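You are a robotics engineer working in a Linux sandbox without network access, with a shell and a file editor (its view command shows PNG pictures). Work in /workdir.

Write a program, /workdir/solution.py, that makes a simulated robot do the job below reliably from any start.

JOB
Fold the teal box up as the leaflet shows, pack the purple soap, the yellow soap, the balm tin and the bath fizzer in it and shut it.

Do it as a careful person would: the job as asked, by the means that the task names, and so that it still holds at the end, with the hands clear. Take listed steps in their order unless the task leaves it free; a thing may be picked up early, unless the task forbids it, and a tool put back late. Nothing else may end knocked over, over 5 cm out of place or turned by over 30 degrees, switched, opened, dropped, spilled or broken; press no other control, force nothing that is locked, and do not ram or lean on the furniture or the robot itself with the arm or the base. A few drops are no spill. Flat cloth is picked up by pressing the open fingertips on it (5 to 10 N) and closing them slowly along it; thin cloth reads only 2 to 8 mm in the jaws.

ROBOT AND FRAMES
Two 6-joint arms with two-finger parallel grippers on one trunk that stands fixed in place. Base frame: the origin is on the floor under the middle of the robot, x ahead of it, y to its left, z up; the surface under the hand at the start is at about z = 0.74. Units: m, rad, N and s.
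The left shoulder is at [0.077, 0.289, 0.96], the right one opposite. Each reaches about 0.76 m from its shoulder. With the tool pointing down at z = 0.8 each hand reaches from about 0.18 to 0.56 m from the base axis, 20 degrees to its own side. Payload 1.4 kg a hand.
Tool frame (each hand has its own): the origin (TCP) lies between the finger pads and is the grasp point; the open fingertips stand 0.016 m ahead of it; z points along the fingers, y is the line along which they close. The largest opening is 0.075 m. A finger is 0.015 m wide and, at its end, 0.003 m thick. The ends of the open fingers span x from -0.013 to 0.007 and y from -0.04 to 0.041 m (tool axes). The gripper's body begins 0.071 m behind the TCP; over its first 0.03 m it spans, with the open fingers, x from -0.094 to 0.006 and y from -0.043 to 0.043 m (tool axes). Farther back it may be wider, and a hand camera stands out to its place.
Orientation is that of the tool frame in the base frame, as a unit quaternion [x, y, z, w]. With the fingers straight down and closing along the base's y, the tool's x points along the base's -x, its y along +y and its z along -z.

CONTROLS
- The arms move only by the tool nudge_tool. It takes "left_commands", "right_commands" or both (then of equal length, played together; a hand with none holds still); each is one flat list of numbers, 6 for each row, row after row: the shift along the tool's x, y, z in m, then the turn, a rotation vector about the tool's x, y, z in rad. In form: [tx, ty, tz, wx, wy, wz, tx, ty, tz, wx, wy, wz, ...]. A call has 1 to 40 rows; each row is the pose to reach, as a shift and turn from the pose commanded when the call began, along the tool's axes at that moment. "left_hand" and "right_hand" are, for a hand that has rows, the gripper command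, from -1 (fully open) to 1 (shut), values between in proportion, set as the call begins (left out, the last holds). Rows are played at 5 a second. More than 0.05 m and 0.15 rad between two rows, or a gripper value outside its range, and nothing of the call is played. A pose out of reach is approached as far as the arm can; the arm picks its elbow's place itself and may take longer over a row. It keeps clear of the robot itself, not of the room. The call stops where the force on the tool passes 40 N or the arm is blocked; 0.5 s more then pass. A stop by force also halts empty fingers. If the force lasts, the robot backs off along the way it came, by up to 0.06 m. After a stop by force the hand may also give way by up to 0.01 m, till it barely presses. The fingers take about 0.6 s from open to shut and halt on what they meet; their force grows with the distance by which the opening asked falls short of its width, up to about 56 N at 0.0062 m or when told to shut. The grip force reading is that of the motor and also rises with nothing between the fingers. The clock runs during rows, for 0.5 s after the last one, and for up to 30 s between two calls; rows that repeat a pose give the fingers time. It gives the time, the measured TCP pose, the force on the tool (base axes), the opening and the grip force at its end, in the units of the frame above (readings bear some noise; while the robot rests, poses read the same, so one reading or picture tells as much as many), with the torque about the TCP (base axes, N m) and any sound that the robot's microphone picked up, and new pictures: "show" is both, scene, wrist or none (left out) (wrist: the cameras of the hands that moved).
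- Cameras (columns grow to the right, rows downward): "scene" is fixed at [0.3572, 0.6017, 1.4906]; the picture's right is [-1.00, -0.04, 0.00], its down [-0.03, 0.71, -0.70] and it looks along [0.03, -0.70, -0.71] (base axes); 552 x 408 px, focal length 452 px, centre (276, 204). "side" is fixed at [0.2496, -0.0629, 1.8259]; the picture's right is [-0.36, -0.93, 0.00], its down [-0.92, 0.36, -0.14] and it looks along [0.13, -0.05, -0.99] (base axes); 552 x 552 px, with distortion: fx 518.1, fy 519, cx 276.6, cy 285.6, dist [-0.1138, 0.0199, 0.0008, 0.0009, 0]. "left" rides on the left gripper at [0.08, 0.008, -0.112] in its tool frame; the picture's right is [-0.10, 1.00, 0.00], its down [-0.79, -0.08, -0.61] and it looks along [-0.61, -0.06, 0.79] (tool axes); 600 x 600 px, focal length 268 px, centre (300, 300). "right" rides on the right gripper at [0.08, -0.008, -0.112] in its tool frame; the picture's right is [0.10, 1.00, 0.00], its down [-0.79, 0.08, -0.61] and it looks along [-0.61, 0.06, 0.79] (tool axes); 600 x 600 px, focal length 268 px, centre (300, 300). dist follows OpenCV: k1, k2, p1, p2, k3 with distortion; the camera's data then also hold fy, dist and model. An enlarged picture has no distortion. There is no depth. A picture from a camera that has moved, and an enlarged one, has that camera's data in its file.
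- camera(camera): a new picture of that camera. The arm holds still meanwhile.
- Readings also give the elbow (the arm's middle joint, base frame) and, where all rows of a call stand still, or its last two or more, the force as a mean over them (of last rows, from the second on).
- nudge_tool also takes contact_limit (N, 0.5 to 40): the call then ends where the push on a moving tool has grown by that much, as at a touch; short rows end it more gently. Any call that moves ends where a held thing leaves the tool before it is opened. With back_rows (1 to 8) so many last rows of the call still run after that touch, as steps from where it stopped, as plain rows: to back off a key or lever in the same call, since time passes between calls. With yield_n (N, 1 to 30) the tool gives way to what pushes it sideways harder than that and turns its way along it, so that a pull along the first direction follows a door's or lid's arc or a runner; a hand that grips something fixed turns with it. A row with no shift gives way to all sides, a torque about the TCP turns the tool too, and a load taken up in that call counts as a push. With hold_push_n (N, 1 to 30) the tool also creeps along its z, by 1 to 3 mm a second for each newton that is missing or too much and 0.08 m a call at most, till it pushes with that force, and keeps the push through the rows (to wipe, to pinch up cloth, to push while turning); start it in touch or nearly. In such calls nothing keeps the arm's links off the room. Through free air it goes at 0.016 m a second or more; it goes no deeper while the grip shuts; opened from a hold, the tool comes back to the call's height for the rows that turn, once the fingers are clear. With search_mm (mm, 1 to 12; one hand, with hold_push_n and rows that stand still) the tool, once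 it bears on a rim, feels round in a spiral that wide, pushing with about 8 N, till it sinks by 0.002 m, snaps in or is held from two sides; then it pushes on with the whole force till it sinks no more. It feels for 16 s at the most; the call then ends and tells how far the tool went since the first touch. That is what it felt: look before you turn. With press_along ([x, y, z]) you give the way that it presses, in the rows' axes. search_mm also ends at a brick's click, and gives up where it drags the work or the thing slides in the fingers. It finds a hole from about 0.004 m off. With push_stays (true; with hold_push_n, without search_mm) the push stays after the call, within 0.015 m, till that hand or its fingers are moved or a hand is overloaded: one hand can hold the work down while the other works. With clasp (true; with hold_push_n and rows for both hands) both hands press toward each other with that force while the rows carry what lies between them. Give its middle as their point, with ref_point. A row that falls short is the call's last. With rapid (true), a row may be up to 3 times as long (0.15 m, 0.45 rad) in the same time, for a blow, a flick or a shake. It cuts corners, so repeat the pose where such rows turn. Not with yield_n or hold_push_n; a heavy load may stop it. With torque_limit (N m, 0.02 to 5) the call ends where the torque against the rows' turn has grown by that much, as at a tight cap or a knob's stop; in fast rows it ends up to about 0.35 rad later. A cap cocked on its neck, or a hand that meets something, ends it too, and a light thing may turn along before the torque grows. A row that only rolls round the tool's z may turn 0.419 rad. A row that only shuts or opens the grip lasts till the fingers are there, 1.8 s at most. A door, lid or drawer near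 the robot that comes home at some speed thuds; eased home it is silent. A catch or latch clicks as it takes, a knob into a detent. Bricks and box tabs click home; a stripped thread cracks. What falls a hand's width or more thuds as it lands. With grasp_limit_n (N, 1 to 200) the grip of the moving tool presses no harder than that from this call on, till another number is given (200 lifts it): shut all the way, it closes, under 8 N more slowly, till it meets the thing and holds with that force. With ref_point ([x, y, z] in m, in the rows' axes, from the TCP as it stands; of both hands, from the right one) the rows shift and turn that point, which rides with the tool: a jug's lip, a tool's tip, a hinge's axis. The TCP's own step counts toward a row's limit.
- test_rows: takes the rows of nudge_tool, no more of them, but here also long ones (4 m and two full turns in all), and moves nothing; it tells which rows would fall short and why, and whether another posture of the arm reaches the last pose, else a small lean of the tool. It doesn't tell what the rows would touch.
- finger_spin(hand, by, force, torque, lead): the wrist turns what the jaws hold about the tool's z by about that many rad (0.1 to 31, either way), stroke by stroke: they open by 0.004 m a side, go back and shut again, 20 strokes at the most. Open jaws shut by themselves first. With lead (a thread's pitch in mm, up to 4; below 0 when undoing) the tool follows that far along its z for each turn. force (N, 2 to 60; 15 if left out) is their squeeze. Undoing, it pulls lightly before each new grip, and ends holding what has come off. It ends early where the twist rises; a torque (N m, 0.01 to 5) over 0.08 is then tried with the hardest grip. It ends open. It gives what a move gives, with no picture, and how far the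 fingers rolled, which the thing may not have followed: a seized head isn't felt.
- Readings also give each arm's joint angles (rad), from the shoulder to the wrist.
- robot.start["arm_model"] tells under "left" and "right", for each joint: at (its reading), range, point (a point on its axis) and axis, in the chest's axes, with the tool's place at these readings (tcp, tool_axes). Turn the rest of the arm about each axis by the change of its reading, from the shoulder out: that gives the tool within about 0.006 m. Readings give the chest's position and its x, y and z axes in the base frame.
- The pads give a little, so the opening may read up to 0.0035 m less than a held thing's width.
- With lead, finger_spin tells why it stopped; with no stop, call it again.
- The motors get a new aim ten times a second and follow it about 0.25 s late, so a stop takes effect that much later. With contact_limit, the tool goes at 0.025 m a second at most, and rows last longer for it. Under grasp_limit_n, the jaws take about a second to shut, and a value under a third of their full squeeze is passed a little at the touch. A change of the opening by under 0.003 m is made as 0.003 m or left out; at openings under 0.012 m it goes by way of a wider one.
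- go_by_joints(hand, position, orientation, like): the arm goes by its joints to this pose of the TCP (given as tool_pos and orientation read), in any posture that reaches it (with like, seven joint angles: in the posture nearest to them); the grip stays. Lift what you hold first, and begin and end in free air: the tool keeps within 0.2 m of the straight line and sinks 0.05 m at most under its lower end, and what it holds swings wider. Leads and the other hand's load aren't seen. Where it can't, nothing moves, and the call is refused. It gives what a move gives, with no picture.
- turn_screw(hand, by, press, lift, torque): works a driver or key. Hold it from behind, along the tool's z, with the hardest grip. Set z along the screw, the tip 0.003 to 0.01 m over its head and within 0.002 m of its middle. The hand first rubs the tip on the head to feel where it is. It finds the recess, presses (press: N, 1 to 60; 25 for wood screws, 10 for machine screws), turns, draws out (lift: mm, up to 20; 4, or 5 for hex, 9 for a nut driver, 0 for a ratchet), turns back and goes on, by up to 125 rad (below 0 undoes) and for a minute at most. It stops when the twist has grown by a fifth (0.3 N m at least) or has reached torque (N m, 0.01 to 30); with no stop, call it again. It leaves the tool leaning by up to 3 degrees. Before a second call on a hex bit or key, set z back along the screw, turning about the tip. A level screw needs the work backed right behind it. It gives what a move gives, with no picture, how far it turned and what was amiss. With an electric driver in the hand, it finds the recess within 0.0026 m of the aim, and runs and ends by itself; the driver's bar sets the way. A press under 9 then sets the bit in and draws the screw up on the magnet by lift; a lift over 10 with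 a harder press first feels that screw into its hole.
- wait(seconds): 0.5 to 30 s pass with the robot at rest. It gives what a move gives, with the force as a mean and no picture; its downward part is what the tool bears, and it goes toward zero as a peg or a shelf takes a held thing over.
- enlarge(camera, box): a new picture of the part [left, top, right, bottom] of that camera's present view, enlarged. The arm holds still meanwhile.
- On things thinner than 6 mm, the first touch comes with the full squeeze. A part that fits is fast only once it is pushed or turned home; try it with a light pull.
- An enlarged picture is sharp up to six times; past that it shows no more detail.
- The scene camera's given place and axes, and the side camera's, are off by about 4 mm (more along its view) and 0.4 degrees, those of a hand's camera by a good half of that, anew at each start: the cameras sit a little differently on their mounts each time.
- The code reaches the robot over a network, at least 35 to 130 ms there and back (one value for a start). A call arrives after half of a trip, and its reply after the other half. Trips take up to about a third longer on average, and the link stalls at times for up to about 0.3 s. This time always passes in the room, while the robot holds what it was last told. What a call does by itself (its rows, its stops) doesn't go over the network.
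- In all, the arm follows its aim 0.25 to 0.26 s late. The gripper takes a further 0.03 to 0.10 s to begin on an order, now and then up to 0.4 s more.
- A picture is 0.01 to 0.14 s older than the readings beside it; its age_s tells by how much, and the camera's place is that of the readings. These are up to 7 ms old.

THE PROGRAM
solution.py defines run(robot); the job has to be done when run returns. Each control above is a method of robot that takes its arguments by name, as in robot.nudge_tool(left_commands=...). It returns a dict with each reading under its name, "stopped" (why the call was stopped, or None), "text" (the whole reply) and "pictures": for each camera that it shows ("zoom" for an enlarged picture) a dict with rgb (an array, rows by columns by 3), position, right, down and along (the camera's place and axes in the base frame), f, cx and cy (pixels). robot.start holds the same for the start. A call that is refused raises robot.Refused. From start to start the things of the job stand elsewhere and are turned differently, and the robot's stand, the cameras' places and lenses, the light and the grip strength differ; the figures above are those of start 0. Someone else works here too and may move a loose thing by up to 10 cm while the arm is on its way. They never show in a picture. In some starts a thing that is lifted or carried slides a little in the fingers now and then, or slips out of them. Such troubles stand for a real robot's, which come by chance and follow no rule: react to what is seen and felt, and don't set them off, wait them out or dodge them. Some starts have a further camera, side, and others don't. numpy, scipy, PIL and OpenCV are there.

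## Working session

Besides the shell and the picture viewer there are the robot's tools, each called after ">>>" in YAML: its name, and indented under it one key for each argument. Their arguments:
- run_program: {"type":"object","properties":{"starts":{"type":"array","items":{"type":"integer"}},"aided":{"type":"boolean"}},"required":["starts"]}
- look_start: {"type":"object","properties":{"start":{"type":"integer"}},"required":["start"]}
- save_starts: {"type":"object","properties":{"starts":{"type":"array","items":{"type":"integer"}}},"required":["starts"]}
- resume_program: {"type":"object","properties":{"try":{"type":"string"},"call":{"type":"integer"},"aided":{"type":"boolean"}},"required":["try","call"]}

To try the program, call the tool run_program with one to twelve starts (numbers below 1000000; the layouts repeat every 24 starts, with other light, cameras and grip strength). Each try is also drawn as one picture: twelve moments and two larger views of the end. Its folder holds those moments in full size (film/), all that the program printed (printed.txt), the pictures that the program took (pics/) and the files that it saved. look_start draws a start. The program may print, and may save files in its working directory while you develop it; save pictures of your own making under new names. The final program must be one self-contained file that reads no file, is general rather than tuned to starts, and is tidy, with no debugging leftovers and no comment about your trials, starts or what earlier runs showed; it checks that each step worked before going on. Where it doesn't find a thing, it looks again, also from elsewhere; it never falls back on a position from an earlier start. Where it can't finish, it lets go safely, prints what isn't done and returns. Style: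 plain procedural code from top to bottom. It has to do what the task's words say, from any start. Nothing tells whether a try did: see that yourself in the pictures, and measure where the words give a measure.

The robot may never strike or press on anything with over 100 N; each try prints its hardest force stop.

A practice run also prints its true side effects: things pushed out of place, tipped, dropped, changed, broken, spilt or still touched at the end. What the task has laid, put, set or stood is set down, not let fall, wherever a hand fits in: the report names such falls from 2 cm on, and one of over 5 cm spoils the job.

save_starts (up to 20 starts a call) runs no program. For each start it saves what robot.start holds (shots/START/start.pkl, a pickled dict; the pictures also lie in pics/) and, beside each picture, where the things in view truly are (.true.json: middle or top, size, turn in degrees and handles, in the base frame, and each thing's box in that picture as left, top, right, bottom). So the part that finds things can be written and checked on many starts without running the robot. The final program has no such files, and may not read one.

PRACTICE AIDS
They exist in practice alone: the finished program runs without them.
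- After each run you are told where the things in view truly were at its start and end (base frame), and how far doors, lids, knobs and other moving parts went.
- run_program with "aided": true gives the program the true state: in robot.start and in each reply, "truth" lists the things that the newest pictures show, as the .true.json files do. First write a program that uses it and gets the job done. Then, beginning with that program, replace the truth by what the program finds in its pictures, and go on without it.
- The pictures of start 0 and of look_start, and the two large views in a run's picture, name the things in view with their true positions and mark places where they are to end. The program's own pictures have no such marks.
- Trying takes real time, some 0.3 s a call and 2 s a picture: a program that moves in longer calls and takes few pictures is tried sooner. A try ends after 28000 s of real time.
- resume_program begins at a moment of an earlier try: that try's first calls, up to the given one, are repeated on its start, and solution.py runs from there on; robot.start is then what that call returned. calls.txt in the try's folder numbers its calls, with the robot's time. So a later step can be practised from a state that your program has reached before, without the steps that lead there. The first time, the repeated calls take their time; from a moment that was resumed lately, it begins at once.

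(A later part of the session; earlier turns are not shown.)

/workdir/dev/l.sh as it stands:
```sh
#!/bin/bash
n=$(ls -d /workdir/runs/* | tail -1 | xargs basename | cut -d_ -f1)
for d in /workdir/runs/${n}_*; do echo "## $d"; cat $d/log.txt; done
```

>>> run_program:
  starts: [2,5,6,8,9,10,11,27]
  aided: true

```text
start 2: the program ran to its end; ended at 599 s after 399 calls; force stops 0; side effects: gift box front is still touched; gift box roll is still touched; gift box inner is still touched; picture: runs/091_start2/film.png
truly, at the start (base frame, m): teal box middle [0.337, 0.037, 0.741], turned -92.0 degrees; purple soap middle [0.291, 0.367, 0.751], turned -171.0 degrees; teal box inside top [0.339, 0.037, 0.743], turned -92.0 degrees; yellow soap middle [0.244, -0.247, 0.751], turned -47.0 degrees; balm tin middle [0.493, 0.247, 0.75], turned -131.0 degrees; bath fizzer middle [0.365, -0.213, 0.752], turned -140.0 degrees; teal box right side middle [0.334, -0.076, 0.741], turned to 0.0 degrees (shut 90.0, open 0.0); teal box right front ear middle [0.234, -0.073, 0.741], turned to -0.0 degrees (shut 90.0, open 0.0); teal box right back ear middle [0.431, -0.078, 0.741], turned to 0.0 degrees (shut 90.0, open 0.0); teal box front wall middle [0.239, 0.04, 0.741], turned to -0.0 degrees (shut 90.0, open 0.0); teal box left side middle [0.34, 0.15, 0.741], turned to 0.0 degrees (shut 90.0, open 0.0); teal box back wall middle [0.435, 0.034, 0.741], turned to -0.0 degrees (shut 90.0, open 0.0); teal box wall top middle [0.214, 0.041, 0.741], turned to -0.0 degrees (shut 90.0, open 0.0); teal box left front ear middle [0.24, 0.153, 0.741], turned to -0.0 degrees (shut 90.0, open 0.0); teal box inner wall middle [0.19, 0.041, 0.741], turned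 to 0.0 degrees (shut 90.0, open 0.0); teal box left back ear middle [0.438, 0.147, 0.741], turned to 0.0 degrees (shut 90.0, open 0.0)
truly, at the end (base frame, m): teal box middle [0.377, 0.002, 0.742], turned 2.0 degrees; purple soap middle [0.289, 0.448, 0.751], turned -178.0 degrees; teal box inside top [0.377, 0.003, 0.743], turned 2.0 degrees; yellow soap middle [0.301, -0.362, 0.751], turned 2.0 degrees; bath fizzer middle [0.399, -0.361, 0.752], turned -168.0 degrees; teal box wall top middle [0.38, -0.081, 0.788], turned to 8.3 degrees (shut 90.0, open 0.0); teal box inner wall middle [0.38, -0.082, 0.812], turned to -0.9 degrees (shut 90.0, open 0.0); teal box front wall middle [0.38, -0.078, 0.763], turned to 81.4 degrees (shut 90.0, open 0.0); teal box right front ear middle [0.449, -0.07, 0.768], turned to 87.9 degrees (shut 90.0, open 0.0); teal box left front ear middle [0.311, -0.075, 0.767], turned to 87.6 degrees (shut 90.0, open 0.0); teal box left side middle [0.282, -0.002, 0.763], turned to 80.1 degrees (shut 90.0, open 0.0); teal box back wall middle [0.374, 0.1, 0.742], turned to -0.0 degrees (shut 90.0, open 0.0); teal box left back ear middle [0.303, 0.077, 0.767], turned to 78.4 degrees (shut 90.0, open 0.0); teal box right side middle [0.473, 0.005, 0.763], turned to 79.6 degrees (shut 90.0, open 0.0); teal box right back ear middle [0.446, 0.08, 0.767], turned to 83.9 degrees (shut 90.0, open 0.0); teal box lid middle [0.371, 0.193, 0.742], turned to 0.0 degrees (shut 90.0, open 0.0)
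truly, parts that move: teal box right side turns from 90 (shut) to 0 (open) degrees: 0 at the start, 0 to 134.7 on the way, 79.6 at the end; teal box right front ear turns from 90 (shut) to 0 (open) degrees: -0 at the start, -0.9 to 152.4 on the way, 87.9 at the end; teal box right back ear turns from 90 (shut) to 0 (open) degrees: 0 at the start, -0.9 to 146.4 on the way, 83.9 at the end; teal box front wall turns from 90 (shut) to 0 (open) degrees: -0 at the start, -0 to 91.4 on the way, 81.4 at the end; teal box left side turns from 90 (shut) to 0 (open) degrees: 0 at the start, 0 to 135.6 on the way, 80.1 at the end; teal box back wall turns from 90 (shut) to 0 (open) degrees: -0 at the start, -1.1 to 0.7 on the way, -0 at the end; teal box wall top turns from 90 (shut) to 0 (open) degrees: -0 at the start, -0 to 98.7 on the way, 8.3 at the end; teal box left front ear turns from 90 (shut) to 0 (open) degrees: -0 at the start, -2.5 to 150.1 on the way, 87.6 at the end

start 5: the program ran to its end; ended at 638 s after 440 calls; force stops 0; side effects: none; picture: runs/091_start5/film.png
truly, at the start (base frame, m): teal box middle [0.311, 0.036, 0.741], turned -113.0 degrees; purple soap middle [0.261, 0.307, 0.751], turned -16.0 degrees; teal box inside top [0.313, 0.036, 0.743], turned -113.0 degrees; yellow soap middle [0.245, -0.38, 0.751], turned 60.0 degrees; balm tin middle [0.509, 0.145, 0.75], turned 39.0 degrees; bath fizzer middle [0.232, -0.254, 0.752], turned 128.0 degrees; teal box right lid wing middle [0.449, -0.135, 0.741], turned to 0.0 degrees (shut 90.0, open 0.0); teal box right back ear middle [0.357, -0.106, 0.741], turned to 0.0 degrees (shut 90.0, open 0.0); teal box front wall middle [0.221, 0.075, 0.741], turned to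 -0.0 degrees (shut 90.0, open 0.0); teal box wall top middle [0.198, 0.085, 0.741], turned to -0.0 degrees (shut 90.0, open 0.0); teal box right side middle [0.267, -0.068, 0.741], turned to 0.0 degrees (shut 90.0, open 0.0); teal box inner wall middle [0.176, 0.095, 0.741], turned to 0.0 degrees (shut 90.0, open 0.0); teal box left front ear middle [0.264, 0.18, 0.741], turned to -0.0 degrees (shut 90.0, open 0.0); teal box left side middle [0.356, 0.14, 0.741], turned to 0.0 degrees (shut 90.0, open 0.0); teal box lid middle [0.487, -0.039, 0.741], turned to 0.0 degrees (shut 90.0, open 0.0); teal box back wall middle [0.402, -0.002, 0.741], turned to -0.0 degrees (shut 90.0, open 0.0)
truly, at the end (base frame, m): teal box middle [0.371, 0.03, 0.742], turned 1.0 degrees; purple soap middle [0.302, 0.438, 0.751], turned 0.0 degrees; teal box inside top [0.371, 0.031, 0.743], turned 1.0 degrees; yellow soap middle [0.245, -0.38, 0.751], turned 60.0 degrees; balm tin middle [0.392, 0.434, 0.75], turned 150.0 degrees; bath fizzer middle [0.378, -0.372, 0.752], turned 49.0 degrees; teal box wall top middle [0.373, -0.086, 0.766], turned to 40.8 degrees (shut 90.0, open 0.0); teal box inner wall middle [0.373, -0.08, 0.789], turned to 38.8 degrees (shut 90.0, open 0.0); teal box front wall middle [0.373, -0.066, 0.752], turned to 28.8 degrees (shut 90.0, open 0.0); teal box left front ear middle [0.304, -0.047, 0.767], turned to 84.5 degrees (shut 90.0, open 0.0); teal box right front ear middle [0.441, -0.043, 0.768], turned to 87.5 degrees (shut 90.0, open 0.0); teal box left side middle [0.276, 0.028, 0.763], turned to 81.0 degrees (shut 90.0, open 0.0); teal box right side middle [0.466, 0.031, 0.763], turned to 79.0 degrees (shut 90.0, open 0.0); teal box left back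 ear middle [0.298, 0.106, 0.766], turned to 80.2 degrees (shut 90.0, open 0.0); teal box right back ear middle [0.441, 0.106, 0.767], turned to 84.7 degrees (shut 90.0, open 0.0); teal box back wall middle [0.369, 0.128, 0.742], turned to -0.0 degrees (shut 90.0, open 0.0)
truly, parts that move: teal box right lid wing turns from 90 (shut) to 0 (open) degrees: 0 at the start, 0 to 0 on the way, 0 at the end; teal box right back ear turns from 90 (shut) to 0 (open) degrees: 0 at the start, -1.4 to 149.4 on the way, 84.7 at the end; teal box front wall turns from 90 (shut) to 0 (open) degrees: -0 at the start, -0 to 92 on the way, 28.8 at the end; teal box wall top turns from 90 (shut) to 0 (open) degrees: -0 at the start, -0 to 98.6 on the way, 40.8 at the end; teal box right side turns from 90 (shut) to 0 (open) degrees: 0 at the start, 0 to 135 on the way, 79 at the end; teal box inner wall turns from 90 (shut) to 0 (open) degrees: 0 at the start, 0 to 110.9 on the way, 38.8 at the end; teal box left front ear turns from 90 (shut) to 0 (open) degrees: -0 at the start, -4.7 to 147.1 on the way, 84.5 at the end; teal box left side turns from 90 (shut) to 0 (open) degrees: 0 at the start, 0 to 136.6 on the way, 81 at the end

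start 6: the program ran to its end; ended at 679 s after 456 calls; force stops 0; side effects: gift box lid is still touched; picture: runs/091_start6/film.png
truly, at the start (base frame, m): teal box middle [0.436, -0.015, 0.741], turned -96.0 degrees; purple soap middle [0.405, 0.209, 0.751], turned -13.0 degrees; teal box inside top [0.438, -0.015, 0.743], turned -96.0 degrees; yellow soap middle [0.422, -0.248, 0.751], turned -63.0 degrees; balm tin middle [0.595, 0.199, 0.75], turned 30.0 degrees; bath fizzer middle [0.31, -0.252, 0.752], turned 74.0 degrees; teal box left front ear middle [0.348, 0.108, 0.741], turned to -0.0 degrees (shut 90.0, open 0.0); teal box left side middle [0.448, 0.098, 0.741], turned to 0.0 degrees (shut 90.0, open 0.0); teal box right front ear middle [0.325, -0.117, 0.741], turned to -0.0 degrees (shut 90.0, open 0.0); teal box front wall middle [0.338, -0.004, 0.741], turned to -0.0 degrees (shut 90.0, open 0.0); teal box wall top middle [0.314, -0.002, 0.741], turned to -0.0 degrees (shut 90.0, open 0.0); teal box inner wall middle [0.289, 0.001, 0.741], turned to 0.0 degrees (shut 90.0, open 0.0); teal box right side middle [0.424, -0.127, 0.741], turned to 0.0 degrees (shut 90.0, open 0.0); teal box left back ear middle [0.545, 0.087, 0.741], turned to 0.0 degrees (shut 90.0, open 0.0); teal box back wall middle [0.534, -0.025, 0.741], turned to -0.0 degrees (shut 90.0, open 0.0); teal box right back ear middle [0.521, -0.137, 0.741], turned to 0.0 degrees (shut 90.0, open 0.0)
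truly, at the end (base frame, m): teal box middle [0.359, -0.068, 0.742], turned -2.0 degrees; purple soap middle [0.404, -0.036, 0.754], turned -3.0 degrees; teal box inside top [0.359, -0.066, 0.743], turned -2.0 degrees; yellow soap middle [0.396, -0.091, 0.754], turned -3.0 degrees; balm tin middle [0.324, -0.034, 0.753], turned 36.0 degrees; bath fizzer middle [0.317, -0.088, 0.755], turned 60.0 degrees; teal box right lid wing middle [0.471, 0.121, 0.742], turned to 0.5 degrees (shut 90.0, open 0.0); teal box lid middle [0.367, 0.123, 0.741], turned to 0.0 degrees (shut 90.0, open 0.0); teal box lid flap middle [0.371, 0.212, 0.741], turned to 0.1 degrees (shut 90.0, open 0.0); teal box back wall middle [0.363, 0.03, 0.741], turned to -0.0 degrees (shut 90.0, open 0.0); teal box right back ear middle [0.43, 0.005, 0.763], turned to 83.7 degrees (shut 90.0, open 0.0); teal box left lid wing middle [0.264, 0.13, 0.742], turned to 0.2 degrees (shut 90.0, open 0.0); teal box left back ear middle [0.295, 0.012, 0.763], turned to 81.3 degrees (shut 90.0, open 0.0); teal box wall top middle [0.356, -0.142, 0.785], turned to 89.0 degrees (shut 90.0, open 0.0); teal box right side middle [0.451, -0.072, 0.763], turned to 89.1 degrees (shut 90.0, open 0.0); teal box left front ear middle [0.292, -0.139, 0.763], turned to 89.5 degrees (shut 90.0, open 0.0)
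truly, parts that move: teal box left front ear turns from 90 (shut) to 0 (open) degrees: -0 at the start, -2.2 to 147.1 on the way, 89.5 at the end; teal box left side turns from 90 (shut) to 0 (open) degrees: 0 at the start, 0 to 135.4 on the way, 89.1 at the end; teal box right front ear turns from 90 (shut) to 0 (open) degrees: -0 at the start, -0.9 to 156.6 on the way, 89.5 at the end; teal box front wall turns from 90 (shut) to 0 (open) degrees: -0 at the start, -0 to 91.6 on the way, 89.3 at the end; teal box wall top turns from 90 (shut) to 0 (open) degrees: -0 at the start, -0 to 98.1 on the way, 89 at the end; teal box inner wall turns from 90 (shut) to 0 (open) degrees: 0 at the start, 0 to 110.3 on the way, 90 at the end; teal box right side turns from 90 (shut) to 0 (open) degrees: 0 at the start, 0 to 134.6 on the way, 89.1 at the end; teal box left back ear turns from 90 (shut) to 0 (open) degrees: 0 at the start, -2.2 to 141.7 on the way, 81.3 at the end

start 8: the program ran to its end; ended at 1007 s after 673 calls; force stops 1, the hardest at 137 N; side effects: none; picture: runs/091_start8/film.png
truly, at the start (base frame, m): teal box middle [0.383, 0.05, 0.741], turned -90.0 degrees; purple soap middle [0.28, 0.381, 0.751], turned 131.0 degrees; teal box inside top [0.385, 0.05, 0.743], turned -90.0 degrees; yellow soap middle [0.314, -0.124, 0.751], turned 79.0 degrees; balm tin middle [0.337, 0.262, 0.75], turned 87.0 degrees; bath fizzer middle [0.252, -0.205, 0.752], turned 98.0 degrees; teal box right front ear middle [0.283, -0.063, 0.741], turned to -0.0 degrees (shut 90.0, open 0.0); teal box right side middle [0.383, -0.063, 0.741], turned to 0.0 degrees (shut 90.0, open 0.0); teal box left front ear middle [0.283, 0.163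, 0.741], turned to -0.0 degrees (shut 90.0, open 0.0); teal box left side middle [0.383, 0.163, 0.741], turned to 0.0 degrees (shut 90.0, open 0.0); teal box front wall middle [0.285, 0.05, 0.741], turned to -0.0 degrees (shut 90.0, open 0.0); teal box wall top middle [0.26, 0.05, 0.741], turned to -0.0 degrees (shut 90.0, open 0.0); teal box inner wall middle [0.236, 0.05, 0.741], turned to 0.0 degrees (shut 90.0, open 0.0); teal box right back ear middle [0.481, -0.063, 0.741], turned to 0.0 degrees (shut 90.0, open 0.0); teal box left back ear middle [0.481, 0.163, 0.741], turned to 0.0 degrees (shut 90.0, open 0.0); teal box back wall middle [0.482, 0.05, 0.741], turned to -0.0 degrees (shut 90.0, open 0.0)
truly, at the end (base frame, m): teal box middle [0.363, -0.074, 0.741], turned -2.0 degrees; purple soap middle [0.403, -0.042, 0.754], turned 179.0 degrees; teal box inside top [0.363, -0.072, 0.743], turned -2.0 degrees; yellow soap middle [0.32, -0.093, 0.754], turned -1.0 degrees; balm tin middle [0.324, -0.038, 0.753], turned 97.0 degrees; bath fizzer middle [0.398, -0.096, 0.755], turned 52.0 degrees; teal box wall top middle [0.36, -0.148, 0.785], turned to 89.2 degrees (shut 90.0, open 0.0); teal box left front ear middle [0.296, -0.146, 0.763], turned to 89.5 degrees (shut 90.0, open 0.0); teal box lid middle [0.363, -0.067, 0.783], turned to 93.8 degrees (shut 90.0, open 0.0); teal box lid flap middle [0.361, -0.139, 0.765], turned to 85.8 degrees (shut 90.0, open 0.0); teal box left lid wing middle [0.277, -0.067, 0.767], turned to 94.9 degrees (shut 90.0, open 0.0); teal box inner wall middle [0.361, -0.144, 0.763], turned to 89.8 degrees (shut 90.0, open 0.0); teal box front wall middle [0.36, -0.151, 0.763], turned to 89.3 degrees (shut 90.0, open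 0.0); teal box left side middle [0.271, -0.072, 0.763], turned to 89.3 degrees (shut 90.0, open 0.0); teal box right front ear middle [0.425, -0.149, 0.763], turned to 89.5 degrees (shut 90.0, open 0.0); teal box left back ear middle [0.297, 0.001, 0.763], turned to 89.3 degrees (shut 90.0, open 0.0)
truly, parts that move: teal box right front ear turns from 90 (shut) to 0 (open) degrees: -0 at the start, -0.8 to 156.8 on the way, 89.5 at the end; teal box right side turns from 90 (shut) to 0 (open) degrees: 0 at the start, 0 to 134.6 on the way, 89.1 at the end; teal box left front ear turns from 90 (shut) to 0 (open) degrees: -0 at the start, -2.3 to 147.7 on the way, 89.5 at the end; teal box left side turns from 90 (shut) to 0 (open) degrees: 0 at the start, 0 to 135.5 on the way, 89.3 at the end; teal box front wall turns from 90 (shut) to 0 (open) degrees: -0 at the start, -0 to 92.4 on the way, 89.3 at the end; teal box wall top turns from 90 (shut) to 0 (open) degrees: -0 at the start, -0 to 98.4 on the way, 89.2 at the end; teal box inner wall turns from 90 (shut) to 0 (open) degrees: 0 at the start, 0 to 108.4 on the way, 89.8 at the end; teal box right back ear turns from 90 (shut) to 0 (open) degrees: 0 at the start, -0.8 to 148 on the way, 89.3 at the end

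start 9: the program ran to its end; ended at 932 s after 638 calls; force stops 1, the hardest at 40 N; side effects: none; picture: runs/091_start9/film.png
truly, at the start (base frame, m): teal box middle [0.341, 0.027, 0.741], turned -99.0 degrees; purple soap middle [0.293, 0.328, 0.751], turned -101.0 degrees; teal box inside top [0.343, 0.027, 0.743], turned -99.0 degrees; yellow soap middle [0.368, -0.214, 0.751], turned -84.0 degrees; balm tin middle [0.311, 0.23, 0.75], turned -78.0 degrees; bath fizzer middle [0.491, -0.164, 0.752], turned 17.0 degrees; teal box left front ear middle [0.261, 0.155, 0.741], turned to -0.0 degrees (shut 90.0, open 0.0); teal box right side middle [0.323, -0.085, 0.741], turned to 0.0 degrees (shut 90.0, open 0.0); teal box left side middle [0.36, 0.139, 0.741], turned to 0.0 degrees (shut 90.0, open 0.0); teal box right front ear middle [0.224, -0.068, 0.741], turned to -0.0 degrees (shut 90.0, open 0.0); teal box right back ear middle [0.419, -0.1, 0.741], turned to 0.0 degrees (shut 90.0, open 0.0); teal box front wall middle [0.244, 0.043, 0.741], turned to -0.0 degrees (shut 90.0, open 0.0); teal box wall top middle [0.22, 0.047, 0.741], turned to -0.0 degrees (shut 90.0, open 0.0); teal box inner wall middle [0.196, 0.051, 0.741], turned to 0.0 degrees (shut 90.0, open 0.0); teal box left back ear middle [0.456, 0.122, 0.741], turned to 0.0 degrees (shut 90.0, open 0.0); teal box back wall middle [0.438, 0.011, 0.741], turned to -0.0 degrees (shut 90.0, open 0.0)
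truly, at the end (base frame, m): teal box middle [0.389, -0.064, 0.741], turned 2.0 degrees; purple soap middle [0.349, -0.033, 0.754], turned -178.0 degrees; teal box inside top [0.389, -0.062, 0.743], turned 2.0 degrees; yellow soap middle [0.348, -0.085, 0.754], turned -178.0 degrees; balm tin middle [0.425, -0.029, 0.753], turned -58.0 degrees; bath fizzer middle [0.425, -0.084, 0.755], turned -71.0 degrees; teal box wall top middle [0.392, -0.137, 0.785], turned to 90.4 degrees (shut 90.0, open 0.0); teal box left front ear middle [0.327, -0.14, 0.763], turned to 89.5 degrees (shut 90.0, open 0.0); teal box left lid wing middle [0.303, -0.063, 0.768], turned to 93.1 degrees (shut 90.0, open 0.0); teal box lid middle [0.389, -0.057, 0.785], turned to 92.9 degrees (shut 90.0, open 0.0); teal box left side middle [0.297, -0.067, 0.763], turned to 89.1 degrees (shut 90.0, open 0.0); teal box lid flap middle [0.391, -0.129, 0.768], turned to 86.5 degrees (shut 90.0, open 0.0); teal box inner wall middle [0.392, -0.134, 0.763], turned to 88.7 degrees (shut 90.0, open 0.0); teal box front wall middle [0.392, -0.141, 0.763], turned to 89.3 degrees (shut 90.0, open 0.0); teal box left back ear middle [0.319, 0.007, 0.763], turned to 89.3 degrees (shut 90.0, open 0.0); teal box right front ear middle [0.456, -0.135, 0.763], turned to 89.5 degrees (shut 90.0, open 0.0)
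truly, parts that move: teal box left front ear turns from 90 (shut) to 0 (open) degrees: -0 at the start, -2.5 to 147.7 on the way, 89.5 at the end; teal box right side turns from 90 (shut) to 0 (open) degrees: 0 at the start, 0 to 136 on the way, 89.1 at the end; teal box left side turns from 90 (shut) to 0 (open) degrees: 0 at the start, 0 to 135.6 on the way, 89.1 at the end; teal box right front ear turns from 90 (shut) to 0 (open) degrees: -0 at the start, -3.3 to 151.1 on the way, 89.5 at the end; teal box right back ear turns from 90 (shut) to 0 (open) degrees: 0 at the start, -3.3 to 148.4 on the way, 89.4 at the end; teal box front wall turns from 90 (shut) to 0 (open) degrees: -0 at the start, -0 to 90.4 on the way, 89.3 at the end; teal box wall top turns from 90 (shut) to 0 (open) degrees: -0 at the start, -0 to 98.1 on the way, 90.4 at the end; teal box inner wall turns from 90 (shut) to 0 (open) degrees: 0 at the start, 0 to 110.1 on the way, 88.7 at the end

start 10: the program ran to its end; ended at 623 s after 421 calls; force stops 0; side effects: gift box front is still touched; gift box roll is still touched; gift box inner is still touched; picture: runs/091_start10/film.png
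truly, at the start (base frame, m): teal box middle [0.43, 0.084, 0.741], turned -94.0 degrees; purple soap middle [0.534, 0.324, 0.751], turned -108.0 degrees; teal box inside top [0.431, 0.084, 0.743], turned -94.0 degrees; yellow soap middle [0.508, -0.258, 0.751], turned 133.0 degrees; balm tin middle [0.377, 0.331, 0.75], turned -15.0 degrees; bath fizzer middle [0.49, -0.114, 0.752], turned 73.0 degrees; teal box left front ear middle [0.337, 0.203, 0.741], turned to -0.0 degrees (shut 90.0, open 0.0); teal box left side middle [0.437, 0.197, 0.741], turned to 0.0 degrees (shut 90.0, open 0.0); teal box front wall middle [0.332, 0.091, 0.741], turned to -0.0 degrees (shut 90.0, open 0.0); teal box left back ear middle [0.535, 0.19, 0.741], turned to 0.0 degrees (shut 90.0, open 0.0); teal box wall top middle [0.307, 0.092, 0.741], turned to -0.0 degrees (shut 90.0, open 0.0); teal box inner wall middle [0.282, 0.094, 0.741], turned to 0.0 degrees (shut 90.0, open 0.0); teal box back wall middle [0.528, 0.077, 0.741], turned to -0.0 degrees (shut 90.0, open 0.0); teal box left lid wing middle [0.63, 0.174, 0.741], turned to 0.0 degrees (shut 90.0, open 0.0); teal box right front ear middle [0.322, -0.022, 0.741], turned to -0.0 degrees (shut 90.0, open 0.0); teal box right side middle [0.422, -0.029, 0.741], turned to 0.0 degrees (shut 90.0, open 0.0)
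truly, at the end (base frame, m): teal box middle [0.368, -0.017, 0.742], turned 0.0 degrees; purple soap middle [0.379, 0.438, 0.751], turned -179.0 degrees; teal box inside top [0.368, -0.015, 0.743], turned 0.0 degrees; yellow soap middle [0.28, -0.368, 0.751], turned -179.0 degrees; balm tin middle [0.284, 0.438, 0.75], turned 11.0 degrees; bath fizzer middle [0.379, -0.367, 0.752], turned -33.0 degrees; teal box wall top middle [0.368, -0.114, 0.783], turned to 35.3 degrees (shut 90.0, open 0.0); teal box inner wall middle [0.368, -0.113, 0.807], turned to -2.0 degrees (shut 90.0, open 0.0); teal box front wall middle [0.368, -0.104, 0.76], turned to 60.6 degrees (shut 90.0, open 0.0); teal box right front ear middle [0.437, -0.091, 0.768], turned to 89.0 degrees (shut 90.0, open 0.0); teal box left front ear middle [0.3, -0.094, 0.767], turned to 83.0 degrees (shut 90.0, open 0.0); teal box left side middle [0.273, -0.017, 0.763], turned to 80.4 degrees (shut 90.0, open 0.0); teal box back wall middle [0.368, 0.081, 0.742], turned to -0.0 degrees (shut 90.0, open 0.0); teal box left back ear middle [0.297, 0.059, 0.767], turned to 82.7 degrees (shut 90.0, open 0.0); teal box right side middle [0.464, -0.017, 0.763], turned to 79.6 degrees (shut 90.0, open 0.0); teal box right back ear middle [0.44, 0.059, 0.767], turned to 83.6 degrees (shut 90.0, open 0.0)
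truly, parts that move: teal box left front ear turns from 90 (shut) to 0 (open) degrees: -0 at the start, -3 to 148.1 on the way, 83 at the end; teal box left side turns from 90 (shut) to 0 (open) degrees: 0 at the start, 0 to 135.8 on the way, 80.4 at the end; teal box front wall turns from 90 (shut) to 0 (open) degrees: -0 at the start, -0 to 91.4 on the way, 60.6 at the end; teal box left back ear turns from 90 (shut) to 0 (open) degrees: 0 at the start, -2.9 to 144.8 on the way, 82.7 at the end; teal box wall top turns from 90 (shut) to 0 (open) degrees: -0 at the start, -0 to 99.3 on the way, 35.3 at the end; teal box inner wall turns from 90 (shut) to 0 (open) degrees: 0 at the start, -2 to 110.7 on the way, -2 at the end; teal box back wall turns from 90 (shut) to 0 (open) degrees: -0 at the start, -1 to 1.6 on the way, -0 at the end; teal box left lid wing turns from 90 (shut) to 0 (open) degrees: 0 at the start, 0 to 0.2 on the way, 0.2 at the end

start 11: the program ran to its end; ended at 664 s after 440 calls; force stops 2, the hardest at 65 N; side effects: gift box is still touched; gift box front is still touched; gift box roll is still touched; gift box inner is still touched; picture: runs/091_start11/film.png
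truly, at the start (base frame, m): teal box middle [0.41, 0.029, 0.741], turned -126.0 degrees; purple soap middle [0.366, 0.385, 0.751], turned -16.0 degrees; teal box inside top [0.411, 0.028, 0.743], turned -126.0 degrees; yellow soap middle [0.262, -0.207, 0.751], turned 79.0 degrees; balm tin middle [0.326, 0.269, 0.75], turned -158.0 degrees; bath fizzer middle [0.43, -0.182, 0.752], turned -51.0 degrees; teal box left front ear middle [0.396, 0.179, 0.741], turned to -0.0 degrees (shut 90.0, open 0.0); teal box inner wall middle [0.291, 0.116, 0.741], turned to 0.0 degrees (shut 90.0, open 0.0); teal box wall top middle [0.31, 0.102, 0.741], turned to -0.0 degrees (shut 90.0, open 0.0); teal box right front ear middle [0.262, -0.003, 0.741], turned to -0.0 degrees (shut 90.0, open 0.0); teal box right side middle [0.343, -0.062, 0.741], turned to 0.0 degrees (shut 90.0, open 0.0); teal box front wall middle [0.331, 0.087, 0.741], turned to -0.0 degrees (shut 90.0, open 0.0); teal box left side middle [0.477, 0.12, 0.741], turned to 0.0 degrees (shut 90.0, open 0.0); teal box right back ear middle [0.422, -0.12, 0.741], turned to 0.0 degrees (shut 90.0, open 0.0); teal box back wall middle [0.489, -0.029, 0.741], turned to -0.0 degrees (shut 90.0, open 0.0); teal box right lid wing middle [0.506, -0.169, 0.741], turned to 0.0 degrees (shut 90.0, open 0.0)
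truly, at the end (base frame, m): teal box middle [0.372, -0.049, 0.741], turned 2.0 degrees; purple soap middle [0.297, 0.44, 0.751], turned 1.0 degrees; teal box inside top [0.372, -0.047, 0.743], turned 2.0 degrees; yellow soap middle [0.297, -0.367, 0.751], turned 0.0 degrees; balm tin middle [0.398, 0.443, 0.75], turned -126.0 degrees; bath fizzer middle [0.39, -0.366, 0.752], turned -122.0 degrees; teal box wall top middle [0.375, -0.133, 0.787], turned to 9.2 degrees (shut 90.0, open 0.0); teal box inner wall middle [0.375, -0.133, 0.812], turned to 0.2 degrees (shut 90.0, open 0.0); teal box front wall middle [0.375, -0.129, 0.763], turned to 79.9 degrees (shut 90.0, open 0.0); teal box back wall middle [0.369, 0.049, 0.742], turned to 0.1 degrees (shut 90.0, open 0.0); teal box right front ear middle [0.443, -0.12, 0.767], turned to 88.9 degrees (shut 90.0, open 0.0); teal box left back ear middle [0.298, 0.025, 0.767], turned to 82.8 degrees (shut 90.0, open 0.0); teal box left front ear middle [0.306, -0.126, 0.767], turned to 87.3 degrees (shut 90.0, open 0.0); teal box right back ear middle [0.441, 0.029, 0.767], turned to 85.0 degrees (shut 90.0, open 0.0); teal box left side middle [0.277, -0.052, 0.763], turned to 80.3 degrees (shut 90.0, open 0.0); teal box right side middle [0.467, -0.046, 0.763], turned to 80.0 degrees (shut 90.0, open 0.0)
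truly, parts that move: teal box left front ear turns from 90 (shut) to 0 (open) degrees: -0 at the start, -2.9 to 149.5 on the way, 87.3 at the end; teal box inner wall turns from 90 (shut) to 0 (open) degrees: 0 at the start, 0 to 117.7 on the way, 0.2 at the end; teal box wall top turns from 90 (shut) to 0 (open) degrees: -0 at the start, -2.6 to 97.7 on the way, 9.2 at the end; teal box right front ear turns from 90 (shut) to 0 (open) degrees: -0 at the start, -1.6 to 154.4 on the way, 88.9 at the end; teal box right side turns from 90 (shut) to 0 (open) degrees: 0 at the start, 0 to 135.1 on the way, 80 at the end; teal box front wall turns from 90 (shut) to 0 (open) degrees: -0 at the start, -0 to 90.5 on the way, 79.9 at the end; teal box left side turns from 90 (shut) to 0 (open) degrees: 0 at the start, 0 to 135.8 on the way, 80.3 at the end; teal box right back ear turns from 90 (shut) to 0 (open) degrees: 0 at the start, -1.6 to 148.1 on the way, 85 at the end

start 27: the program ran to its end; ended at 938 s after 620 calls; force stops 0; side effects: none; picture: runs/091_start27/film.png
truly, at the start (base frame, m): teal box middle [0.385, 0.051, 0.741], turned -48.0 degrees; purple soap middle [0.44, 0.322, 0.751], turned -97.0 degrees; teal box inside top [0.386, 0.052, 0.743], turned -48.0 degrees; yellow soap middle [0.382, -0.248, 0.751], turned 100.0 degrees; balm tin middle [0.271, 0.351, 0.75], turned -93.0 degrees; bath fizzer middle [0.502, -0.255, 0.752], turned -157.0 degrees; teal box inner wall middle [0.275, -0.048, 0.741], turned to 0.0 degrees (shut 90.0, open 0.0); teal box wall top middle [0.293, -0.032, 0.741], turned to -0.0 degrees (shut 90.0, open 0.0); teal box front wall middle [0.312, -0.015, 0.741], turned to -0.0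 degrees (shut 90.0, open 0.0); teal box left back ear middle [0.381, 0.2, 0.741], turned to 0.0 degrees (shut 90.0, open 0.0); teal box right front ear middle [0.386, -0.1, 0.741], turned to -0.0 degrees (shut 90.0, open 0.0); teal box left side middle [0.309, 0.135, 0.741], turned to 0.0 degrees (shut 90.0, open 0.0); teal box left front ear middle [0.234, 0.067, 0.741], turned to -0.0 degrees (shut 90.0, open 0.0); teal box left lid wing middle [0.459, 0.258, 0.741], turned to 0.0 degrees (shut 90.0, open 0.0); teal box right side middle [0.461, -0.033, 0.741], turned to 0.0 degrees (shut 90.0, open 0.0); teal box back wall middle [0.458, 0.117, 0.741], turned to -0.0 degrees (shut 90.0, open 0.0)
truly, at the end (base frame, m): teal box middle [0.377, -0.073, 0.741], turned 0.0 degrees; purple soap middle [0.34, -0.04, 0.754], turned 180.0 degrees; teal box inside top [0.377, -0.071, 0.743], turned 0.0 degrees; yellow soap middle [0.41, -0.093, 0.754], turned 179.0 degrees; balm tin middle [0.415, -0.04, 0.753], turned -136.0 degrees; bath fizzer middle [0.336, -0.094, 0.755], turned 125.0 degrees; teal box wall top middle [0.376, -0.147, 0.785], turned to 85.7 degrees (shut 90.0, open 0.0); teal box left front ear middle [0.312, -0.146, 0.763], turned to 89.5 degrees (shut 90.0, open 0.0); teal box left lid wing middle [0.292, -0.069, 0.767], turned to 98.4 degrees (shut 90.0, open 0.0); teal box lid middle [0.377, -0.067, 0.784], turned to 92.8 degrees (shut 90.0, open 0.0); teal box left side middle [0.285, -0.073, 0.763], turned to 89.2 degrees (shut 90.0, open 0.0); teal box lid flap middle [0.377, -0.139, 0.765], turned to 86.8 degrees (shut 90.0, open 0.0); teal box inner wall middle [0.376, -0.143, 0.764], turned to 93.3 degrees (shut 90.0, open 0.0); teal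 box front wall middle [0.376, -0.15, 0.763], turned to 89.3 degrees (shut 90.0, open 0.0); teal box left back ear middle [0.31, 0.001, 0.763], turned to 89.4 degrees (shut 90.0, open 0.0); teal box back wall middle [0.377, 0.004, 0.763], turned to 87.9 degrees (shut 90.0, open 0.0)
truly, parts that move: teal box inner wall turns from 90 (shut) to 0 (open) degrees: 0 at the start, 0 to 109.4 on the way, 93.3 at the end; teal box wall top turns from 90 (shut) to 0 (open) degrees: -0 at the start, -0 to 99.1 on the way, 85.7 at the end; teal box front wall turns from 90 (shut) to 0 (open) degrees: -0 at the start, -0 to 92.2 on the way, 89.3 at the end; teal box left back ear turns from 90 (shut) to 0 (open) degrees: 0 at the start, -3.7 to 145.3 on the way, 89.4 at the end; teal box right front ear turns from 90 (shut) to 0 (open) degrees: -0 at the start, -2 to 152.7 on the way, 89.5 at the end; teal box left side turns from 90 (shut) to 0 (open) degrees: 0 at the start, 0 to 136.2 on the way, 89.2 at the end; teal box left front ear turns from 90 (shut) to 0 (open) degrees: -0 at the start, -3.7 to 148.5 on the way, 89.5 at the end; teal box left lid wing turns from 90 (shut) to 0 (open) degrees: 0 at the start, 0 to 167.5 on the way, 98.4 at the end
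```

```bash
cd /workdir; dev/l.sh | grep "##\|!!\| end \|DONE\|Failed" | grep -v "heard: click" | cut -c1-170
```

```text
## /workdir/runs/091_start10
152 !!LOOK True 1.0 [76] call 109
169 !!LOOK True 1.0 [76] call 121
466 !!FAILED lock_front [] the tabs did not click home
526 !!STOP 349 stopped in row 2 (right hand): the held thing left the tool; the commanded pose is now the measured one []
527 !!FAILED lock_front [] a move was cut short
572 !!FAILED lock_front [] the inner wall does not go down
623 !!FAILED lock_front [] the inner wall is not between the fingers
    clear_table(); fold_tray(); pack_things(); shut_lid(); ALL('end'); LOG('DONE')
    raise Failed('the inner wall is not between the fingers')
<run_path>.Failed: the inner wall is not between the fingers
## /workdir/runs/091_start11
186 !!LOOK True 1.0 [74] call 133
206 !!LOOK True 1.0 [79] call 147
521 !!FAILED lock_front [] the tabs did not click home
521 !!STOP 336 stopped in row 1 (right hand): the force on the tool passed its limit at 65 N (the readings are from after the stop); the commanded pose is now the measure
550 !!FAILED lock_front [] the inner wall is not between the fingers
606 !!FAILED lock_front [] the tabs did not click home
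606 !!STOP 399 stopped in row 1 (right hand): the force on the tool passed its limit at 56 N (the readings are from after the stop); the commanded pose is now the measure
663 !!FAILED lock_front [] the tabs did not click home
    clear_table(); fold_tray(); pack_things(); shut_lid(); ALL('end'); LOG('DONE')
    raise Failed('the tabs did not click home')
<run_path>.Failed: the tabs did not click home
## /workdir/runs/091_start2
152 !!LOOK True 1.0 [75] call 111
172 !!LOOK True 1.0 [77] call 125
481 !!FAILED lock_front [] the tabs did not click home
481 !!STOP 310 None ["far as the arm can: row 1 (row 1: the arm can't take that pose from this posture; short by 0.0 m and 0.07 rad)"]
522 !!STOP 342 stopped in row 3 (right hand): the held thing left the tool; the commanded pose is now the measured one []
524 !!FAILED lock_front [] a move was cut short
572 !!FAILED lock_front [] the inner wall does not go down
599 !!FAILED lock_front [] the inner wall is not between the fingers
    clear_table(); fold_tray(); pack_things(); shut_lid(); ALL('end'); LOG('DONE')
    raise Failed('the inner wall is not between the fingers')
<run_path>.Failed: the inner wall is not between the fingers
## /workdir/runs/091_start27
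195 !!LOOK True 1.0 [77] call 135
348 !!LIMIT right joint 3 9.6 call 226 fold_ears
350 !!LIMIT right joint 3 4.9 call 227 fold_ears
657 !!LOOK True 0.999 [69] call 417
936 end bw=87.9 fw=89.3 iw=93.3 lbe=89.4 lfe=89.5 ls=89.2 lw=98.4 lid=92.8 tuck=86.8 wt=85.7 [[0.377, -0.073, 0.741], 0.0, 0]
936 DONE
## /workdir/runs/091_start5
44 !!FAILED park ['purple soap'] the purple soap is not between the fingers
52 !!UNSEEN purple soap
62 !!FAILED park ['purple soap'] the purple soap has been moved
193 !!LOOK True 0.995 [79] call 145
210 !!LOOK True 0.999 [74] call 157
512 !!FAILED lock_front [] the tabs did not click home
567 !!STOP 386 stopped in row 3 (right hand): the held thing left the tool; the commanded pose is now the measured one []
568 !!FAILED lock_front [] a move was cut short
593 !!FAILED lock_front [] the inner wall is not between the fingers
638 !!FAILED lock_front [] the inner wall is not between the fingers
    clear_table(); fold_tray(); pack_things(); shut_lid(); ALL('end'); LOG('DONE')
    raise Failed('the inner wall is not between the fingers')
<run_path>.Failed: the inner wall is not between the fingers
## /workdir/runs/091_start6
159 !!LOOK True 1.0 [78] call 123
587 !!FAILED crease_flap ['right wing'] the finger slid off the right wing
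613 !!FAILED crease_flap ['right wing'] the finger slid off the right wing
639 !!FAILED crease_flap ['right wing'] the finger slid off the right wing
679 !!FAILED crease_flap ['right wing'] the finger slid off the right wing
    clear_table(); fold_tray(); pack_things(); shut_lid(); ALL('end'); LOG('DONE')
    raise Failed(f'the finger slid off the {name}')
<run_path>.Failed: the finger slid off the right wing
## /workdir/runs/091_start8
40 !!FAILED park ['purple soap'] the purple soap is not between the fingers
48 !!FAILED park ['purple soap'] the purple soap has been moved
158 !!LOOK True 1.0 [79] call 110
496 !!FAILED lock_front [] the tabs did not click home
496 !!STOP 311 stopped in row 1 (right hand): the force on the tool passed its limit at 137 N (the readings are from after the stop); the commanded pose is now the measur
674 !!LOOK True 0.999 [76] call 431
800 !!FAILED fold_flap ['left wing'] the left wing does not stay in
1006 end fw=89.3 iw=89.8 lbe=89.3 lfe=89.5 ls=89.3 lw=94.9 lid=93.8 rfe=89.5 tuck=85.8 wt=89.2 [[0.363, -0.074, 0.741], -2.0, 0]
1006 DONE
## /workdir/runs/091_start9
164 !!STOP 113 stopped in row 2 (left hand): the force on the tool passed its limit at 40 N (the readings are from after the stop); the commanded pose is now the measured
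166 !!FAILED crease_side ['left'] a move was cut short
625 !!LOOK True 0.999 [75] call 407
634 !!LIMIT left joint 4 -0.7 call 413 fold_over
732 !!FAILED fold_flap ['left wing'] the left wing does not stay in
781 !!LOOK True 1.0 [77] call 516
931 end fw=89.3 iw=88.7 lbe=89.3 lfe=89.5 ls=89.1 lw=93.1 lid=92.9 rfe=89.5 tuck=86.5 wt=90.4 [[0.389, -0.064, 0.741], 2.0, 0]
931 DONE
```

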